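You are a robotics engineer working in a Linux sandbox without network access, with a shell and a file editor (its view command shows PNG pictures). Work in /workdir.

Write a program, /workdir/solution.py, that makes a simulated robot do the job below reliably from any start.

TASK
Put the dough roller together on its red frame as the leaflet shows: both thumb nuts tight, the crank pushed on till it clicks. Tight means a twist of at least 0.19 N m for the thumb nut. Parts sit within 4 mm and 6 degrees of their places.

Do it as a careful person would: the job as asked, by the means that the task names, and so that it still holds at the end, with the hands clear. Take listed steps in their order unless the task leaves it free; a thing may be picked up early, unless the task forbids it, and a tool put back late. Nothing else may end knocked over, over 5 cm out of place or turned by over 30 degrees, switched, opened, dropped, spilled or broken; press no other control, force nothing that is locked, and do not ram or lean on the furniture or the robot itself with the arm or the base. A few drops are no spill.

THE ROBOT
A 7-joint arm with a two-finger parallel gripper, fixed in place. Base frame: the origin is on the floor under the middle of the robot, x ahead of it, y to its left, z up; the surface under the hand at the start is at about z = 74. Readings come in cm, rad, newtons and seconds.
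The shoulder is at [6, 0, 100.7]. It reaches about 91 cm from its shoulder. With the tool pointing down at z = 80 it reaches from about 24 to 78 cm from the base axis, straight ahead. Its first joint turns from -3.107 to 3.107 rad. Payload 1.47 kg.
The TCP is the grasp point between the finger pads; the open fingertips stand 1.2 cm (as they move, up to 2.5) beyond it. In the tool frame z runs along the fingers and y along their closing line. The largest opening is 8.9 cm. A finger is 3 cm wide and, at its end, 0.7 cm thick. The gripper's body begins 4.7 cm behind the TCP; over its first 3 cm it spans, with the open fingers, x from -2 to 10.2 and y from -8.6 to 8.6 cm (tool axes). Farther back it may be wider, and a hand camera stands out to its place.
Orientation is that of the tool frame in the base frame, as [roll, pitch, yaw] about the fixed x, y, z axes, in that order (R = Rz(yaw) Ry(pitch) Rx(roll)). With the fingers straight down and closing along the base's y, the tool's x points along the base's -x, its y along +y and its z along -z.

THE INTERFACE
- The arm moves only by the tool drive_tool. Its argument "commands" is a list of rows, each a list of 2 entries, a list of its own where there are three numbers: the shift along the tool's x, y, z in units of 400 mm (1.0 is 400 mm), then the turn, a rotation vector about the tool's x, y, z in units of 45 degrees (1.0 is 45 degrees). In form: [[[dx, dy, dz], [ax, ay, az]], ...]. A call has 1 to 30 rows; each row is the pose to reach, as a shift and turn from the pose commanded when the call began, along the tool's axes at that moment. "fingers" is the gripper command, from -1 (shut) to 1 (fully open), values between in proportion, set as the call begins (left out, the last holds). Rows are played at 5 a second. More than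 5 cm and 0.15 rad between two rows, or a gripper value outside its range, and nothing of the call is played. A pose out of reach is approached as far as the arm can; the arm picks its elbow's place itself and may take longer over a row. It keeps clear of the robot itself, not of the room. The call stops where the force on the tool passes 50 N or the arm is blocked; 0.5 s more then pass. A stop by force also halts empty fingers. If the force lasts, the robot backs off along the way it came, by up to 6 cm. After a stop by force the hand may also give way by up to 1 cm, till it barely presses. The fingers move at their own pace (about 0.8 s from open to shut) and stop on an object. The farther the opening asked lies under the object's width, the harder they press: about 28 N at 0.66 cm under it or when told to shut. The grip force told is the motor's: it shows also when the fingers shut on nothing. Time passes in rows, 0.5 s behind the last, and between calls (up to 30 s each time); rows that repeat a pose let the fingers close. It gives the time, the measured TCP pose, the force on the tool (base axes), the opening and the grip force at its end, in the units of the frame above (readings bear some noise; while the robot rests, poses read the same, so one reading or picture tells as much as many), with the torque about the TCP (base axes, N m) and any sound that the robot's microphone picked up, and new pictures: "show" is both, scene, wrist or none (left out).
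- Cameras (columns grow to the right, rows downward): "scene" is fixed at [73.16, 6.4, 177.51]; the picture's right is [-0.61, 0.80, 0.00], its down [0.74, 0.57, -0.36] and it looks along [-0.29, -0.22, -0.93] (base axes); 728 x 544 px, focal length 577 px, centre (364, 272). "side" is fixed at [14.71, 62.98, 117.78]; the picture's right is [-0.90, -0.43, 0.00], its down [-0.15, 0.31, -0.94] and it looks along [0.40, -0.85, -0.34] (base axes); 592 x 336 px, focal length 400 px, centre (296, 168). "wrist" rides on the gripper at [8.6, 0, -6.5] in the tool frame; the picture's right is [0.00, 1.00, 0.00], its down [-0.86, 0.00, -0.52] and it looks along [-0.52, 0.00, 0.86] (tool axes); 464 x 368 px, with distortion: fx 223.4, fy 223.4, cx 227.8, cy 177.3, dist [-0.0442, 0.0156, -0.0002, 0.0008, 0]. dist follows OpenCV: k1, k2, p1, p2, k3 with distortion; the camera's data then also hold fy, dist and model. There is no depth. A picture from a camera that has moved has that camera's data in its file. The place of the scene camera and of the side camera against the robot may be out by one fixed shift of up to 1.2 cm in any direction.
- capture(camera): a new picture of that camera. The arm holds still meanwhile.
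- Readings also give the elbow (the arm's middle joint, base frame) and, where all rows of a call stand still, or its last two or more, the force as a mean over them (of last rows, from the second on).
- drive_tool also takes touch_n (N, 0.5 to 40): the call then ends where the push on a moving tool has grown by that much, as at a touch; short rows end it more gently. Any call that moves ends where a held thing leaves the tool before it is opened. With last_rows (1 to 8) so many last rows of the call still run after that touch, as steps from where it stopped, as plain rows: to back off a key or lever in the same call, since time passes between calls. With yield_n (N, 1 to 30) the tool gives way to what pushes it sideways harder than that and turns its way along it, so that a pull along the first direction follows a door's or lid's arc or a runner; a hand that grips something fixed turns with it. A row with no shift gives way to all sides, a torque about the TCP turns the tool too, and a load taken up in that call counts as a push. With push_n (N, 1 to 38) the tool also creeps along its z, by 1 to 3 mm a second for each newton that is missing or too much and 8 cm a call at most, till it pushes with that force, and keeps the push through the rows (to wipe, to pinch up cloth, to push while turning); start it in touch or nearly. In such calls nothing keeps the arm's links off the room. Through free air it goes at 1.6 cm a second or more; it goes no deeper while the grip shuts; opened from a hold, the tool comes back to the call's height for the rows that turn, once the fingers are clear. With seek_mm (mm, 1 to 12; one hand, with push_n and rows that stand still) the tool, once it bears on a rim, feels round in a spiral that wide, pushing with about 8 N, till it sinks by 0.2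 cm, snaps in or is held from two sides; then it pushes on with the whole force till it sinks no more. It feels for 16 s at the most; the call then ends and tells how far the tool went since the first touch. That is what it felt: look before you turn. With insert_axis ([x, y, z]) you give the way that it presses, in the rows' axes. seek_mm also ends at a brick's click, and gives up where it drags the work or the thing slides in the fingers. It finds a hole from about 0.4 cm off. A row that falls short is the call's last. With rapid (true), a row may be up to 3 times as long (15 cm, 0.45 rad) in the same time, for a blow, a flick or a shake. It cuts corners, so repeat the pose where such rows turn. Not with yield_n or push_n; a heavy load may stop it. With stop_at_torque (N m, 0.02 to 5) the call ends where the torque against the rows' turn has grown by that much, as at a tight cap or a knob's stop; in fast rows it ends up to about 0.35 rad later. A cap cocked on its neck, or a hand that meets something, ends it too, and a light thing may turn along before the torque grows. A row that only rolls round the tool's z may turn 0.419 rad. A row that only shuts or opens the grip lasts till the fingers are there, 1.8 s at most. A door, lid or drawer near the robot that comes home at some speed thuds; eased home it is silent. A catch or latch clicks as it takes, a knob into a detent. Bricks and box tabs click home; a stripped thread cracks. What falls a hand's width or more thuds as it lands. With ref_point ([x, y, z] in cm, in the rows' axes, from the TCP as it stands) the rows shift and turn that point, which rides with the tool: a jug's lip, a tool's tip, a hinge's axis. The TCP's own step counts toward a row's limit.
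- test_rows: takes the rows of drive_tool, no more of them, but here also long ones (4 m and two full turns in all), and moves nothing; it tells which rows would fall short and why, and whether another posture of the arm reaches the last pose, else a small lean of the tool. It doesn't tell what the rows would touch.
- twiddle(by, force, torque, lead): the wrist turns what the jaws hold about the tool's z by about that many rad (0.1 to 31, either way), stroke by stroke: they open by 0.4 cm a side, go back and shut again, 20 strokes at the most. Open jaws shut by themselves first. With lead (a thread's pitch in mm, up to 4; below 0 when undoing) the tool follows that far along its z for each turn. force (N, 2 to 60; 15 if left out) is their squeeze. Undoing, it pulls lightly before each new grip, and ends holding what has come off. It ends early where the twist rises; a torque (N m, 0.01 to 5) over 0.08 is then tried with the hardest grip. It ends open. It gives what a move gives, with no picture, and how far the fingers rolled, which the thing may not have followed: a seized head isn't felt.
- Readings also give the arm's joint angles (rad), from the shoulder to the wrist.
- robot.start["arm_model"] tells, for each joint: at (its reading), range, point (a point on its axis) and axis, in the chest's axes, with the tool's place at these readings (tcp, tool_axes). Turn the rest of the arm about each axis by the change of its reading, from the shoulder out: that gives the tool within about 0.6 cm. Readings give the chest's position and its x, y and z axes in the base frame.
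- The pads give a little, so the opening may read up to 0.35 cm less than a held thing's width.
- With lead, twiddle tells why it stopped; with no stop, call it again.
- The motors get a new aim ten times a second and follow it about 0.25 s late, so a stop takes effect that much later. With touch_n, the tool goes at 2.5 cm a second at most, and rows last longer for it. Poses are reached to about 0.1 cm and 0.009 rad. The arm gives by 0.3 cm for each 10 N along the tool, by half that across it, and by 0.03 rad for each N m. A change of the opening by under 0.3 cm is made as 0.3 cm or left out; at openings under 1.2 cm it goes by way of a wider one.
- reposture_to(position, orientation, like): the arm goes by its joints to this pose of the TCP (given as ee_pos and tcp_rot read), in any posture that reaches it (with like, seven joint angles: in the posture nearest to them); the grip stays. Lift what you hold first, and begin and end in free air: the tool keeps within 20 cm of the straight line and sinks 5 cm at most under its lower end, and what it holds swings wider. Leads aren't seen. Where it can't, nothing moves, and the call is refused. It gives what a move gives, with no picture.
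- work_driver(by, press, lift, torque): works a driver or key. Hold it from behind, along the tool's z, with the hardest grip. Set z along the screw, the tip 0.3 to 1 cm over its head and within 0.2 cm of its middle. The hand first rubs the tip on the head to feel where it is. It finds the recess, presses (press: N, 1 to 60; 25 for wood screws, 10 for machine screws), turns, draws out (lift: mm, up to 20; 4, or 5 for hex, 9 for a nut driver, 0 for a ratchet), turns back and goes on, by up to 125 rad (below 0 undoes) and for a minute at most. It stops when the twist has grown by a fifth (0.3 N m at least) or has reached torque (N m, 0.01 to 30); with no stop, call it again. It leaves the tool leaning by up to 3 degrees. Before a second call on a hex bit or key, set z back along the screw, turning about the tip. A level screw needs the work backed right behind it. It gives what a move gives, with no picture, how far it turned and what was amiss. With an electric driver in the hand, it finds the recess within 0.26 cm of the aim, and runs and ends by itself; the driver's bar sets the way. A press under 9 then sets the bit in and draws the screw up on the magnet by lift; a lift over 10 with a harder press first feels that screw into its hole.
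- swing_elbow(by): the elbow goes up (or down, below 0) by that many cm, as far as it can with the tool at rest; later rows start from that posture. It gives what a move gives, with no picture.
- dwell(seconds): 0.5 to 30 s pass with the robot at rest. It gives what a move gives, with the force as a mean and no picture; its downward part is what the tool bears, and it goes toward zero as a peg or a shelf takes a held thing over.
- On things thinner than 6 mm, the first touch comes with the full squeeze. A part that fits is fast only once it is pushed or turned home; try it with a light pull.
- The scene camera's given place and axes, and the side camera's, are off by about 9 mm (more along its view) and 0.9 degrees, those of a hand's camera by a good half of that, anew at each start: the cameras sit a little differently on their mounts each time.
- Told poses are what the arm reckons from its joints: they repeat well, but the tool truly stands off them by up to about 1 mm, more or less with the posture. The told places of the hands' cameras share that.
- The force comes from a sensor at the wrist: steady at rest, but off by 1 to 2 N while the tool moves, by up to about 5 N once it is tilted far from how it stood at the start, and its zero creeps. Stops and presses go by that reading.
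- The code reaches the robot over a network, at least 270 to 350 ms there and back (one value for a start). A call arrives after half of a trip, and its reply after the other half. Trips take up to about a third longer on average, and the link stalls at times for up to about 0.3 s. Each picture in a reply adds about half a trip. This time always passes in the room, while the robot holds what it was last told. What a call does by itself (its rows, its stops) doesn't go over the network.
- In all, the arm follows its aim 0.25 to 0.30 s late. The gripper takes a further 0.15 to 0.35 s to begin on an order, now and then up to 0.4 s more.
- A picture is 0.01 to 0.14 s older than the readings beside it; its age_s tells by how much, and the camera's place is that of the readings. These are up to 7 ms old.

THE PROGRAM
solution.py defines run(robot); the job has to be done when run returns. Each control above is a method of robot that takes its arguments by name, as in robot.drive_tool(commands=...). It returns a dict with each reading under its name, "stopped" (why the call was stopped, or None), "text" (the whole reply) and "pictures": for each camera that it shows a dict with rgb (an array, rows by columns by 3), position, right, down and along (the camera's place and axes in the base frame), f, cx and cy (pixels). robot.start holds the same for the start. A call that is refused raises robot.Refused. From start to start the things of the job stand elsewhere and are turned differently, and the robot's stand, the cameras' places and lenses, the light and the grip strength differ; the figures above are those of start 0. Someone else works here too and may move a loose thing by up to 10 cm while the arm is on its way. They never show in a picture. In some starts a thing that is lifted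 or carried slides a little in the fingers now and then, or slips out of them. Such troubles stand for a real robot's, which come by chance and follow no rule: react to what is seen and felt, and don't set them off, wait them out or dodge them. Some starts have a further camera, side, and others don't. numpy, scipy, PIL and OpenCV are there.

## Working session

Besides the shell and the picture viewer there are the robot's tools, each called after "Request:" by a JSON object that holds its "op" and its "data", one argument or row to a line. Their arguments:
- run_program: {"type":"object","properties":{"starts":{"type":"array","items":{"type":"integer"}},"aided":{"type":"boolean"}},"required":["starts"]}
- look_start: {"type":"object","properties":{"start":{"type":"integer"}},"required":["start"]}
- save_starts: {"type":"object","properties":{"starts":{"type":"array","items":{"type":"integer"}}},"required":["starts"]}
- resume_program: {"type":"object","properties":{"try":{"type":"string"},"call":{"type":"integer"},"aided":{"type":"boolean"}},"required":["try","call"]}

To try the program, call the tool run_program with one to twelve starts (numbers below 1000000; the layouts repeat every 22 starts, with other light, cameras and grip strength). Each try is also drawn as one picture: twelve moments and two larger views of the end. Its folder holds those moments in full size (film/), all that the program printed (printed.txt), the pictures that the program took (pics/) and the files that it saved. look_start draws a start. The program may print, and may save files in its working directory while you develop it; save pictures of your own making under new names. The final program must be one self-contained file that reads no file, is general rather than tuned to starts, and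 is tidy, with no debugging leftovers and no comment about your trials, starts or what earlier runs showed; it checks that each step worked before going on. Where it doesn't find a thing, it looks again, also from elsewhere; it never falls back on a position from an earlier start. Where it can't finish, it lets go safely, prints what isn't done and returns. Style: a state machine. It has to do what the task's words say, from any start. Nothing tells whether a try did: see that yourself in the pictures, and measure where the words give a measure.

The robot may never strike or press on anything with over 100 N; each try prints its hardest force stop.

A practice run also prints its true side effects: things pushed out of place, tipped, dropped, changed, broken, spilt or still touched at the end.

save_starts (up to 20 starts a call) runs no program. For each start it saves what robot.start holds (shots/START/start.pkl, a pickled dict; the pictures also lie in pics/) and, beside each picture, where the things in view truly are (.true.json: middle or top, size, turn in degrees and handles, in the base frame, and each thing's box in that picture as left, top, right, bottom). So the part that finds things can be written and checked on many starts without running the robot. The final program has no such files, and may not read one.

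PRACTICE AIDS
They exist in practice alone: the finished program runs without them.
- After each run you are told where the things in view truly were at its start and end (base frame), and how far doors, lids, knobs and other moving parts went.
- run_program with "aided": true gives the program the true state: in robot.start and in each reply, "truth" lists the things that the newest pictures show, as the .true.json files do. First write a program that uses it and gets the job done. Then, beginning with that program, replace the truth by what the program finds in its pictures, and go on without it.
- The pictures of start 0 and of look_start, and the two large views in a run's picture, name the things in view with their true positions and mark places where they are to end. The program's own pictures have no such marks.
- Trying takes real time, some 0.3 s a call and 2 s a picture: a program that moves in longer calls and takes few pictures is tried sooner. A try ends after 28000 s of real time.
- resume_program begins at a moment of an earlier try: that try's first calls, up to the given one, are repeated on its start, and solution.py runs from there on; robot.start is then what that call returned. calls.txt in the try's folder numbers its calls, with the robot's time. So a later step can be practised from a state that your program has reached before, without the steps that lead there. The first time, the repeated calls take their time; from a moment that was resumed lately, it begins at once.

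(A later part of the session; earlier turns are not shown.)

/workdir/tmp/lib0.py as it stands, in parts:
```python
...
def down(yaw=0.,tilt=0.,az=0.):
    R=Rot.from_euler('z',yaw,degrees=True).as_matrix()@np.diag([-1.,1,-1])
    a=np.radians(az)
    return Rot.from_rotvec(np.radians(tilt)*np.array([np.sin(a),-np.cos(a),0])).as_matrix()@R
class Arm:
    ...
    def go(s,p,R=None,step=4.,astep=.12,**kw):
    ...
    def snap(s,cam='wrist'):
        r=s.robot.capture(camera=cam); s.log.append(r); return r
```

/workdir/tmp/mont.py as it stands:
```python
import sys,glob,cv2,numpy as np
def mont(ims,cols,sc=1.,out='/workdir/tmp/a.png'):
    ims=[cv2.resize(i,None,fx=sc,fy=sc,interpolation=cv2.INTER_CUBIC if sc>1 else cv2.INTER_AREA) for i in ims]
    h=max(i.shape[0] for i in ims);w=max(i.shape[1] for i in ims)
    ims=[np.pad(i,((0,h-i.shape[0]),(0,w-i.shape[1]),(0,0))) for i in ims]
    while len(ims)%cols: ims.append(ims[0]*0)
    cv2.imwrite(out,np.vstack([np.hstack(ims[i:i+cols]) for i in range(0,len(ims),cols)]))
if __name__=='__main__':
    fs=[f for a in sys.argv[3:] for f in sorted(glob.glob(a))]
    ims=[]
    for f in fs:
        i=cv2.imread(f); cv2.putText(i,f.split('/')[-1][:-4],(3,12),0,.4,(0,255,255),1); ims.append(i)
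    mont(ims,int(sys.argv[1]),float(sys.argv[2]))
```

View /workdir/tmp/a.png

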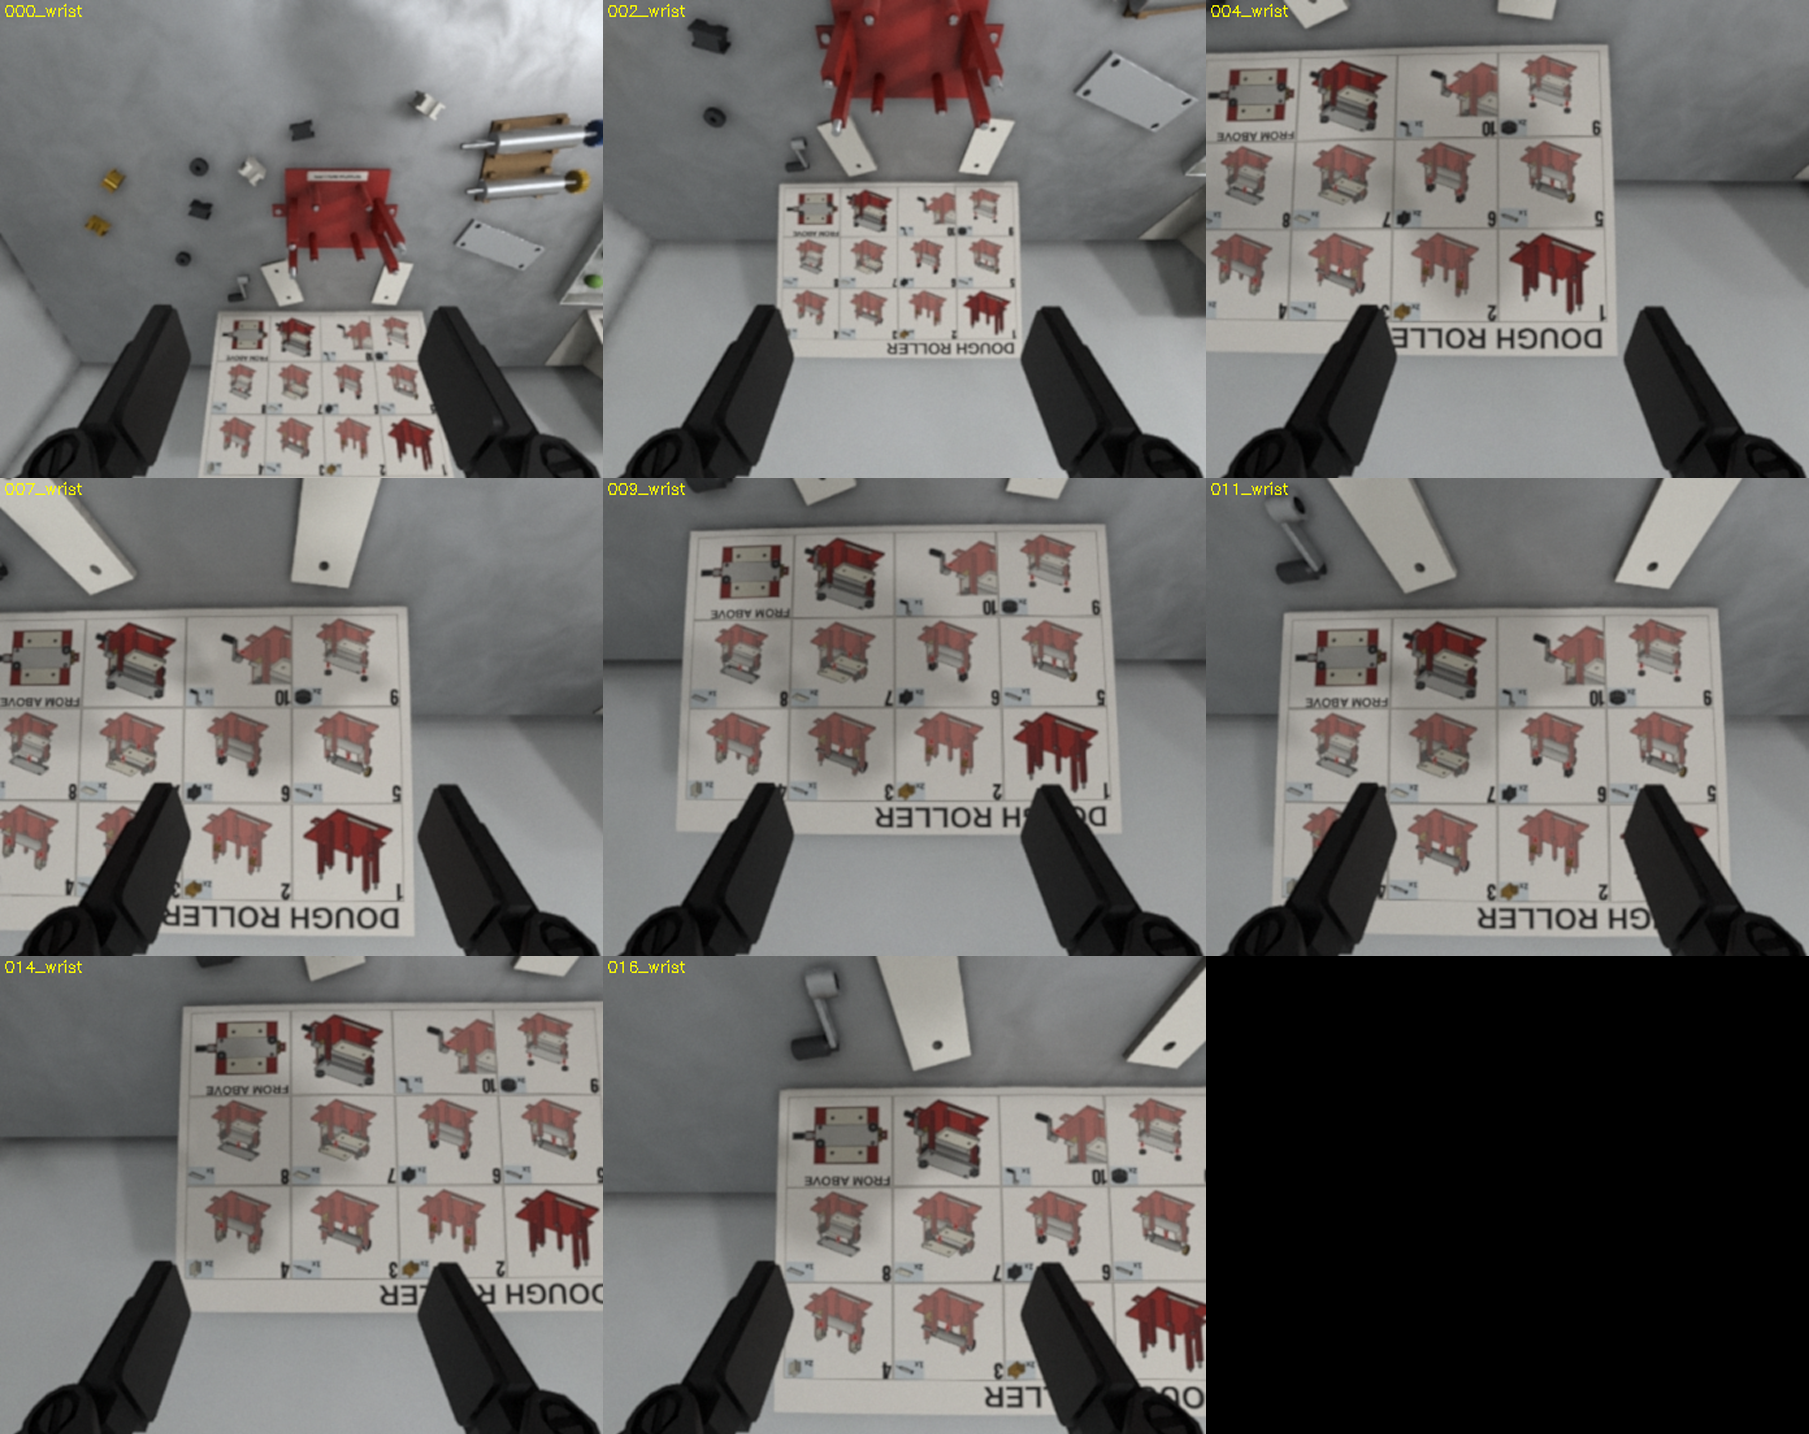

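```bash
cd /workdir; cat >> tmp/lib0.py <<'E'
CAM=np.array([8.6,0,-6.5]); LOOK=np.array([-0.517,0,0.856])
def view(a,target,dist,R):
    p=np.array(target,float)-R@LOOK*dist-R@CAM
    a.go(p,R); 
    r=a.snap(); r['state']={k:v for k,v in a.r.items() if k not in('pictures',)}
    return p
E
cat tmp/lib0.py > solution.py; cat >> solution.py <<'E'
def run(robot):
    a=Arm(robot)
    a.go([60,-14,105],down(0,25))
    for s in (21,13,6):
        ys=(0,-10,-20,-30) if s!=13 else (-30,-20,-10,0)
        for y in ys:
            t=[79+s*np.cos(np.radians(62)),y,74+s*np.sin(np.radians(62))]
            print(view(a,t,16,down(0,25 if s>10 else 15)))
    a.go([66,0,105],down(0,0))
    c=np.array([56.5,-12,82])
    for yaw in (0,-45,-90,-135,-179,-90,0,45,90,135,179):
        R=down(yaw,0)
        p=view(a,c,24,R); print(yaw,p,a.r['joint angles'])
    pickle.dump(a.log,open('log.pkl','wb'))
E
```

```text
(no output)
```

Request:
{"op": "run_program", "data": {
  "starts": [0]
}}

```text
start 0: the program ran to its end; ended at 63 s after 48 calls; force stops 0; side effects: none; picture: runs/005_start0/film.png
truly, at the start (base frame, cm): brass bearing block middle [58.5, -53.7, 74.9], turned 139.0 degrees; brass bearing block middle [50.3, -48.3, 74.9], turned -135.0 degrees; spacer block middle [39.3, -2.8, 75.7], turned 152.0 degrees; spacer block middle [48.3, -26.1, 75.7], turned -47.0 degrees; top block middle [55.1, -35.1, 75.2], turned 163.0 degrees; top block middle [42.8, -18.9, 75.2], turned -168.0 degrees; long-axled roller middle [43.5, 12.4, 76.4], turned 6.0 degrees; short-axled roller middle [50.4, 14.1, 76.4], turned 6.0 degrees; feed board middle [71.0, -1.7, 74.5], turned 173.0 degrees; feed board middle [71.3, -22.3, 74.5], turned -162.0 degrees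; top plate middle [62.4, 16.0, 74.5], turned 69.0 degrees; crank middle [72.5, -31.0, 74.9], turned 9.0 degrees; thumb nut middle [65.3, -40.2, 74.7], turned 36.0 degrees; thumb nut middle [48.1, -34.3, 74.7], turned -180.0 degrees
truly, at the end (base frame, cm): brass bearing block middle [58.5, -53.7, 74.9], turned 139.0 degrees; brass bearing block middle [50.3, -48.3, 74.9], turned -135.0 degrees; spacer block middle [39.3, -2.8, 75.7], turned 152.0 degrees; spacer block middle [48.3, -26.1, 75.7], turned -47.0 degrees; top block middle [55.1, -35.1, 75.2], turned 163.0 degrees; top block middle [42.8, -18.9, 75.2], turned -168.0 degrees; long-axled roller middle [43.5, 12.4, 76.4], turned 6.0 degrees; short-axled roller middle [50.4, 14.1, 76.4], turned 6.0 degrees; feed board middle [71.0, -1.7, 74.5], turned 173.0 degrees; feed board middle [71.3, -22.3, 74.5], turned -162.0 degrees; top plate middle [62.4, 16.0, 74.5], turned 69.0 degrees; crank middle [72.5, -31.0, 74.9], turned 9.0 degrees; thumb nut middle [65.3, -40.2, 74.7], turned 36.0 degrees; thumb nut middle [48.1, -34.3, 74.7], turned -180.0 degrees; leaflet middle [88.7, -14.9, 87.3], turned -89.0 degrees; roller rest middle [47.1, 13.3, 75.0], turned -84.0 degrees
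xes: [[1.0, 0.0, 0.0], [0.0, 1.0, 0.0], [0.0, 0.0, 1.0]]
-90 [56.5   -8.192 96.044] [0.798, 1.653, -2.159, 1.838, 1.489, 2.155, 3.06]
STOP t: 44.8
ee_pos: [54.48, -8.96, 96.06]
tcp_rot: [-3.14, 0.002, 2.183]
contact_force: [-0.2, 0.1, 0.2]
torque: [-0.01, -0.04, 0.01]
opening: 8.88
grasp_force: 0.1
joint angles: [0.796, 1.651, -2.159, 1.836, 1.489, 2.155, 3.06]
elbow: [29.7, 18.01, 101.21]
out of reach, approached as far as the arm can: row 1 (row 1: joint 7 at its end (1 is at the shoulder); short by 0.4 cm and 0.122 rad)
joints allow a turn about the tool's z of: [0.0, -6.109]
chest position: [-0.0, 0.01, 100.7]
chest axes: [[1.0, 0.0, 0.0], [0.0, 1.0, 0.0], [0.0, 0.0, 1.0]]
-135 [59.19266262 -9.30733738 96.044     ] [0.796, 1.651, -2.159, 1.836, 1.489, 2.155, 3.06]
STOP t: 46.4
ee_pos: [54.48, -8.96, 96.06]
tcp_rot: [-3.14, 0.002, 2.183]
contact_force: [-0.1, 0.2, 0.3]
torque: [-0.02, -0.02, 0.01]
opening: 8.88
grasp_force: 0.1
joint angles: [0.796, 1.651, -2.159, 1.836, 1.489, 2.155, 3.06]
elbow: [29.7, 18.01, 101.21]
out of reach, approached as far as the arm can: row 1 (row 1: joint 7 at its end (1 is at the shoulder); short by 0.3 cm and 0.122 rad)
joints allow a turn about the tool's z of: [0.0, -6.109]
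chest position: [-0.0, 0.01, 100.7]
chest axes: [[1.0, 0.0, 0.0], [0.0, 1.0, 0.0], [0.0, 0.0, 1.0]]
-179 [ 60.30742002 -11.93354124  96.044     ] [0.796, 1.651, -2.159, 1.836, 1.489, 2.155, 3.06]
STOP t: 47.9
ee_pos: [54.46, -8.99, 95.93]
tcp_rot: [-3.138, 0.002, 2.183]
contact_force: [-0.1, 0.0, -0.1]
torque: [0.0, -0.02, 0.01]
opening: 8.88
grasp_force: 0.0
joint angles: [0.712, 1.77, -2.267, 1.838, 1.599, 2.286, 3.056]
elbow: [30.9, 16.09, 98.19]
out of reach, approached as far as the arm can: row 1 (row 1: joint 7 at its end (1 is at the shoulder); short by 0.4 cm and 0.105 rad)
joints allow a turn about the tool's z of: [0.0, -6.109]
chest position: [-0.0, 0.01, 100.7]
chest axes: [[1.0, 0.0, 0.0], [0.0, 1.0, 0.0], [0.0, 0.0, 1.0]]
-90 [56.5   -8.192 96.044] [0.712, 1.77, -2.267, 1.838, 1.599, 2.286, 3.056]
0 [ 52.692 -12.     96.044] [0.712, 1.712, -2.211, 1.874, 1.52, 2.227, 2.011]
45 [ 53.80733738 -14.69266262  96.044     ] [0.644, 1.677, -2.183, 1.806, 1.529, 2.192, 1.213]
90 [ 56.5   -15.808  96.044] [0.578, 1.637, -2.161, 1.684, 1.571, 2.169, 0.489]
135 [ 59.19266262 -14.69266262  96.044     ] [0.56, 1.618, -2.152, 1.592, 1.609, 2.154, -0.223]
179 [ 60.30742002 -12.06645876  96.044     ] [0.595, 1.625, -2.162, 1.573, 1.63, 2.162, -0.923]
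```

```bash
cd /workdir; cat > tmp/lf.py <<'E'
import pickle,sys,cv2,numpy as np
sys.path.insert(0,'tmp')
from mont import mont
L=pickle.load(open('runs/005_start0/log.pkl','rb'))
ims=[l['pictures']['wrist']['rgb'][::-1,::-1,::-1][90:290,110:350].copy() for l in L[:12]]
ims[4:8]=ims[4:8][::-1]
mont(ims,4,2.1)
mont([l['pictures']['wrist']['rgb'][...,::-1].copy() for l in L[12:15]+L[18:]],3,1.4,'tmp/b.png')
E
python3 tmp/lf.py
```

```text
(no output)
```

View /workdir/tmp/a.png

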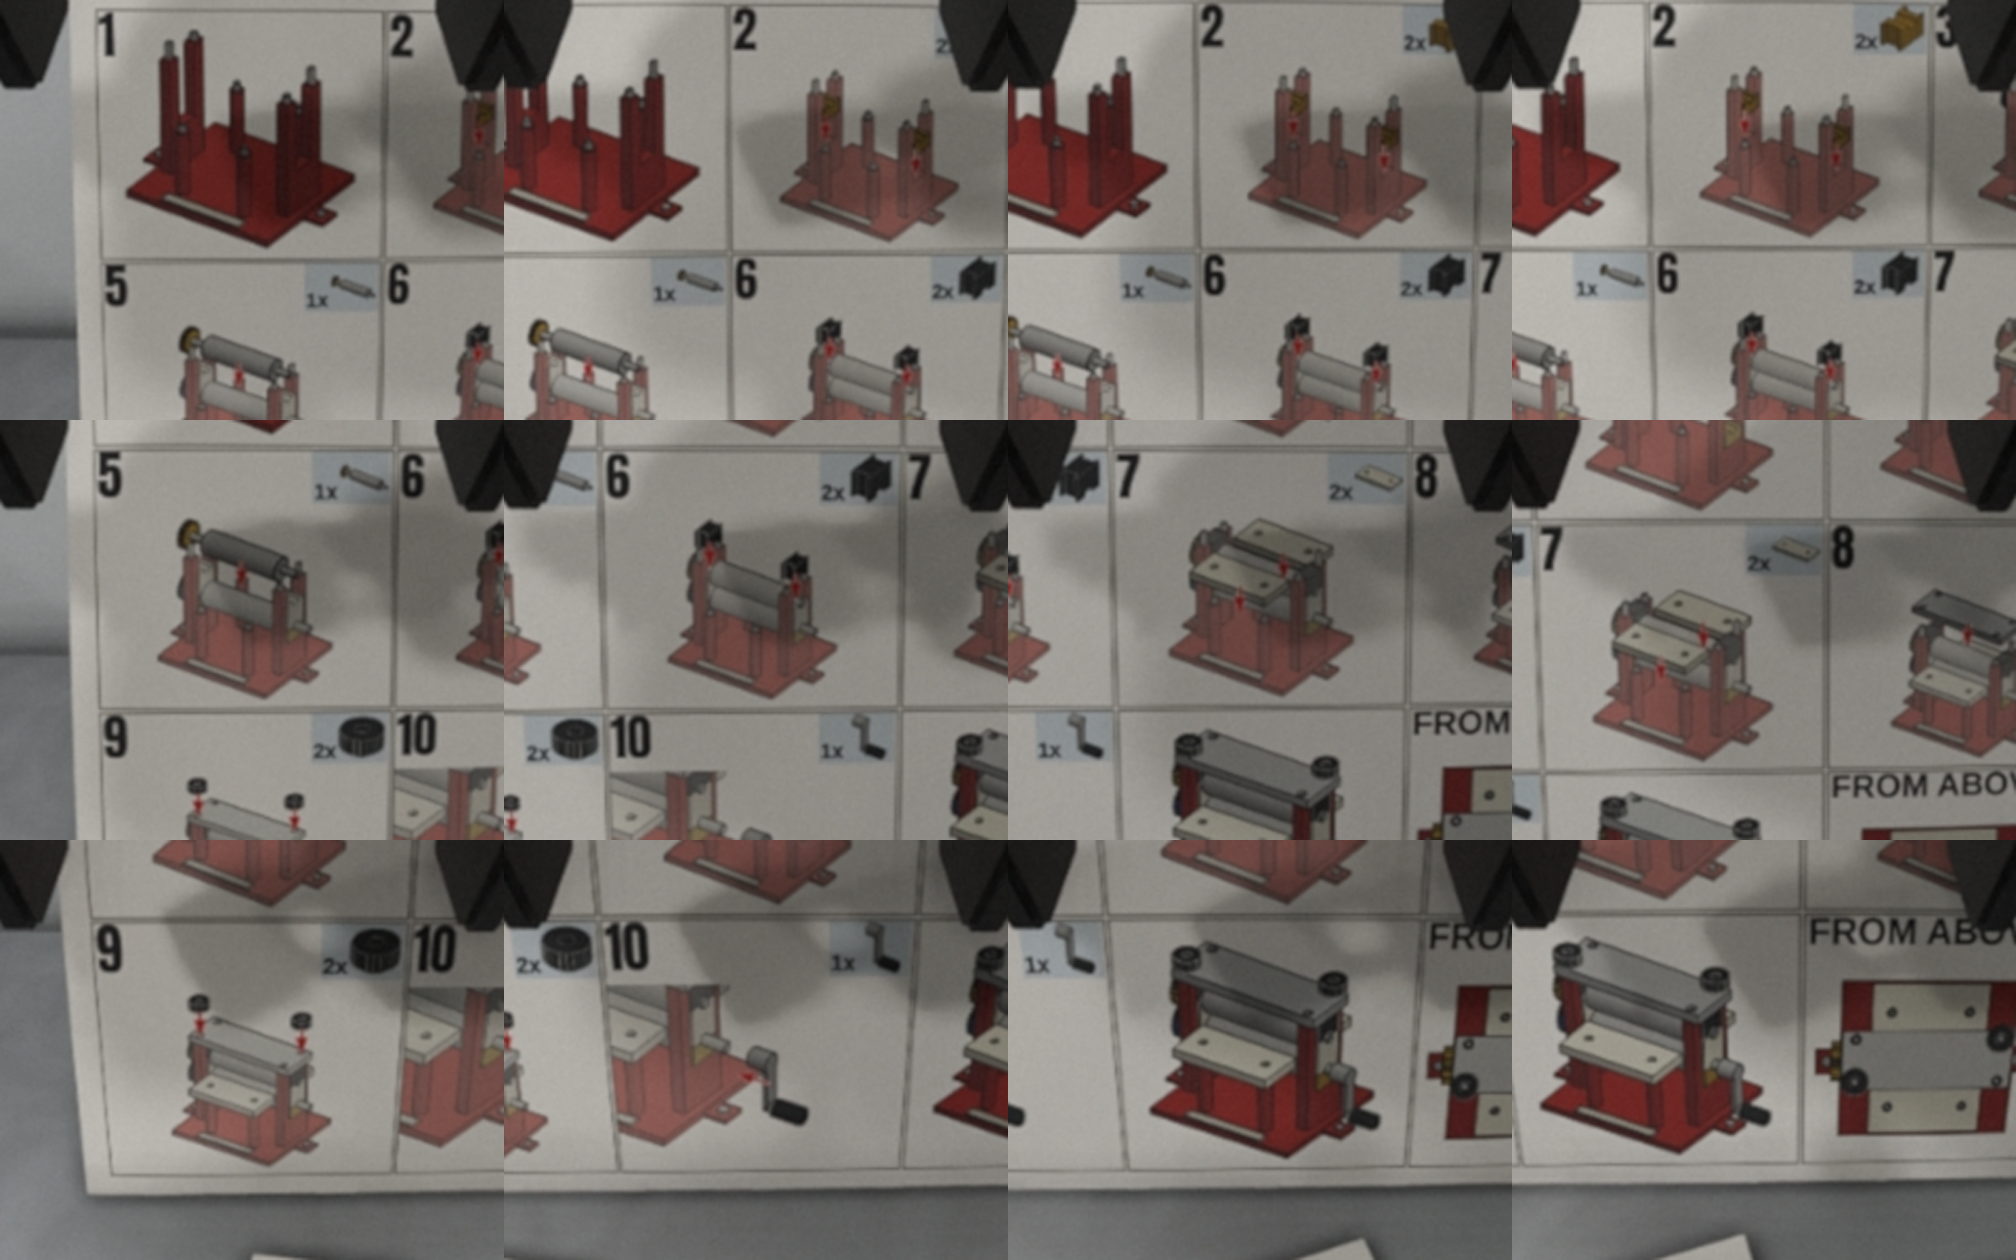

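View /workdir/tmp/b.png

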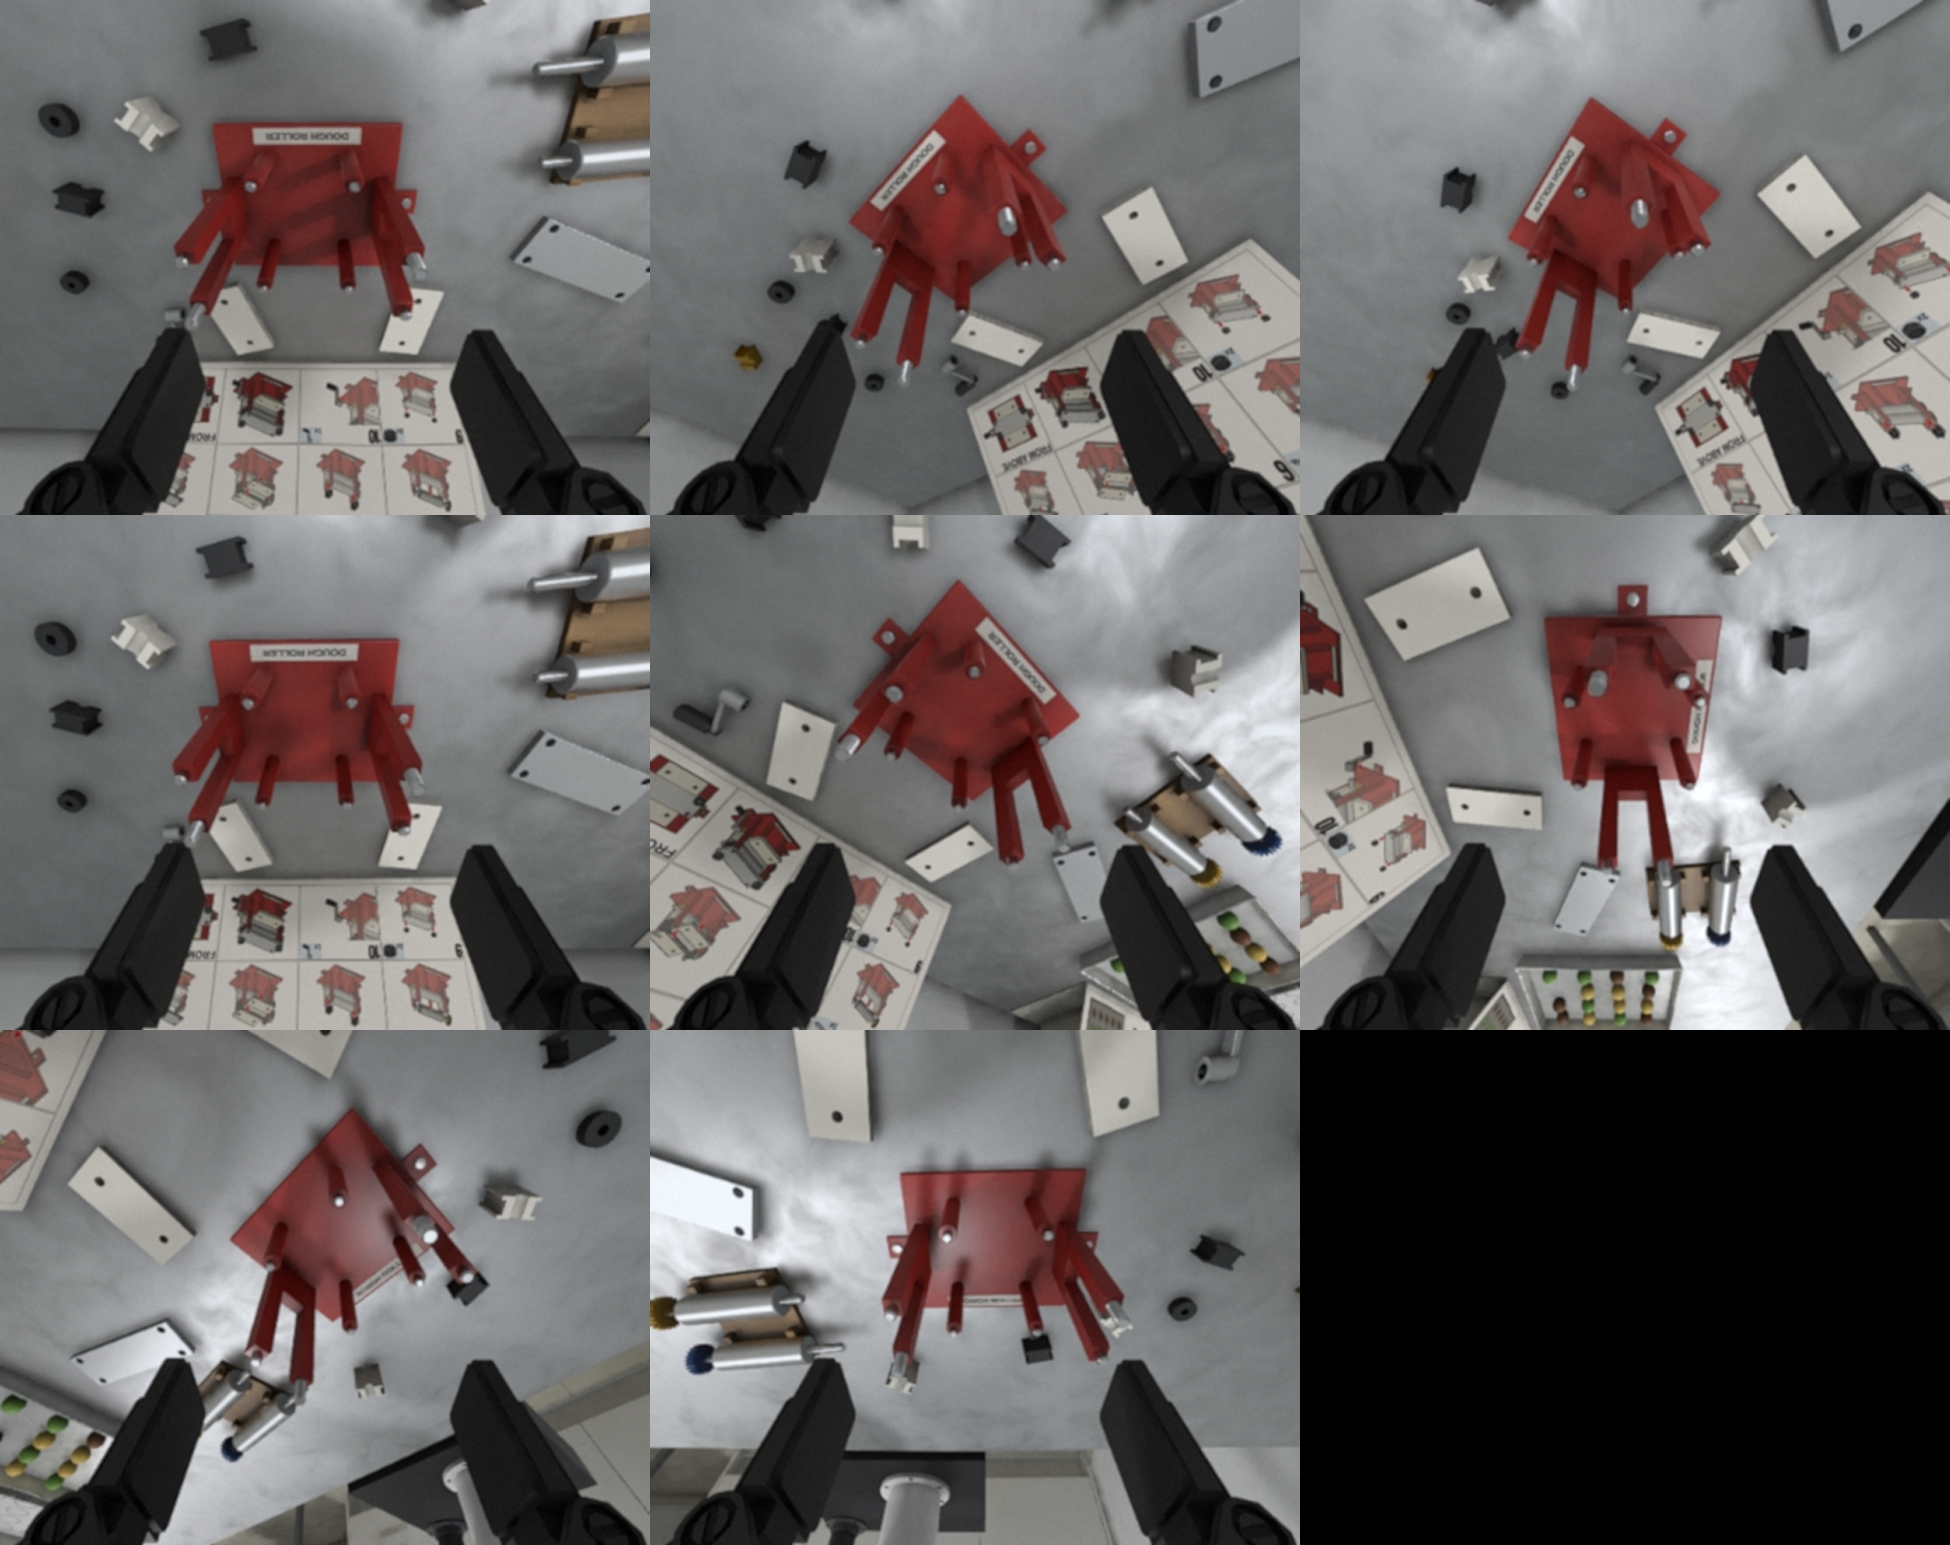

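```bash
cd /workdir; cat > tmp/lay.py <<'E'
import pickle, json, numpy as np, cv2
def truth(s):
    seen={}
    for c in ['scene','wrist','side']:
        for t in json.load(open(f'/workdir/shots/{s}/pics/000_{c}.true.json'))['things']:
            seen[(t['name'],tuple(t['centre']))]=t
    return list(seen.values())
if __name__=='__main__':
  tiles=[]
  for s in range(22):
    T=truth(s)
    print(s,[(t['name'][:7],t['centre'][:2],round(np.hypot(t['centre'][0]-6,t['centre'][1]),1)) for t in T if np.hypot(t['centre'][0]-6,t['centre'][1])>70])
    p=pickle.load(open(f'shots/{s}/start.pkl','rb'))['pictures']['scene']
    k=3.6
    X,Y=np.meshgrid(110-np.arange(int(100*k))/k,75-np.arange(int(145*k))/k,indexing='ij')
    P=np.stack([X,Y,X*0+74.5],-1)-p['position']
    u=p['f']*(P@p['right'])/(P@p['along'])+p['cx'];v=p['f']*(P@p['down'])/(P@p['along'])+p['cy']
    im=cv2.remap(p['rgb'][...,::-1].copy(),u.astype('f4'),v.astype('f4'),1)
    cv2.circle(im,(int(75*k),int(104*k)),int(71*k),(0,255,0),1); cv2.putText(im,str(s),(5,20),0,.7,(0,255,255),2)
    tiles.append(im)
  from mont import mont
  mont(tiles[:12],4);mont(tiles[12:],4,out='tmp/b.png')
E
python3 tmp/lay.py
```

```text
0 [('brass b', [58.5, -53.7], np.float64(75.1)), ('crank', [72.5, -31.0], np.float64(73.4)), ('thumb n', [65.3, -40.2], np.float64(71.6))]
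1 [('spacer ', [74.3, -34.4], np.float64(76.5)), ('top blo', [56.2, -52.2], np.float64(72.4)), ('feed bo', [66.7, -52.6], np.float64(80.3)), ('thumb n', [75.2, -43.5], np.float64(81.7))]
2 [('top pla', [68.8, 31.7], np.float64(70.3)), ('thumb n', [79.7, -32.3], np.float64(80.5))]
3 [('feed bo', [70.7, -32.1], np.float64(72.2)), ('top pla', [77.3, 2.2], np.float64(71.3)), ('thumb n', [68.9, -57.3], np.float64(85.1))]
4 [('top blo', [77.7, -41.6], np.float64(82.9)), ('feed bo', [78.2, -14.3], np.float64(73.6))]
5 [('brass b', [69.3, -39.4], np.float64(74.6)), ('crank', [74.0, -29.4], np.float64(74.1)), ('thumb n', [62.7, -49.1], np.float64(75.0))]
6 [('top blo', [78.2, -23.6], np.float64(76.0)), ('top pla', [69.8, 31.4], np.float64(71.1)), ('thumb n', [75.6, -30.4], np.float64(75.9))]
7 [('brass b', [69.2, -37.6], np.float64(73.5)), ('thumb n', [73.0, -23.4], np.float64(71.0))]
8 [('brass b', [75.0, -47.4], np.float64(83.7)), ('spacer ', [72.1, -38.2], np.float64(76.3))]
9 [('spacer ', [74.0, -26.6], np.float64(73.0)), ('top blo', [74.9, -35.4], np.float64(77.5)), ('thumb n', [69.9, -43.5], np.float64(77.3))]
10 [('spacer ', [61.8, -51.3], np.float64(75.8)), ('spacer ', [74.8, -39.9], np.float64(79.5))]
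11 [('brass b', [74.1, -32.8], np.float64(75.6)), ('brass b', [58.0, -50.0], np.float64(72.1)), ('top blo', [66.7, -43.6], np.float64(74.7)), ('thumb n', [66.7, -55.4], np.float64(82.2))]
12 []
13 [('feed bo', [72.0, -31.0], np.float64(72.9))]
14 [('brass b', [65.3, -39.9], np.float64(71.5)), ('brass b', [72.9, -49.5], np.float64(83.2)), ('spacer ', [75.4, -41.4], np.float64(80.8))]
15 [('spacer ', [79.6, -23.5], np.float64(77.3)), ('top pla', [70.3, 30.4], np.float64(71.1))]
16 [('spacer ', [67.1, 42.6], np.float64(74.5)), ('top blo', [63.6, 51.2], np.float64(77.1)), ('feed bo', [51.6, 54.5], np.float64(71.1)), ('feed bo', [76.7, 13.0], np.float64(71.9)), ('top pla', [40.3, 63.3], np.float64(72.0)), ('crank', [73.0, 37.1], np.float64(76.6)), ('thumb n', [86.7, 26.8], np.float64(85.0))]
17 [('brass b', [65.4, -53.1], np.float64(79.7)), ('crank', [61.1, -45.1], np.float64(71.2))]
18 [('top blo', [68.5, -55.9], np.float64(83.9)), ('feed bo', [75.3, -43.6], np.float64(81.9)), ('thumb n', [74.3, -19.3], np.float64(71.0))]
19 [('top blo', [74.9, -29.7], np.float64(75.0)), ('feed bo', [77.8, -46.8], np.float64(85.7)), ('crank', [66.4, -35.5], np.float64(70.1))]
20 [('feed bo', [74.1, -46.6], np.float64(82.5)), ('crank', [71.3, -29.7], np.float64(71.7))]
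21 [('top blo', [82.5, -31.6], np.float64(82.8)), ('feed bo', [82.4, -7.5], np.float64(76.8)), ('crank', [73.5, -26.5], np.float64(72.5))]
```

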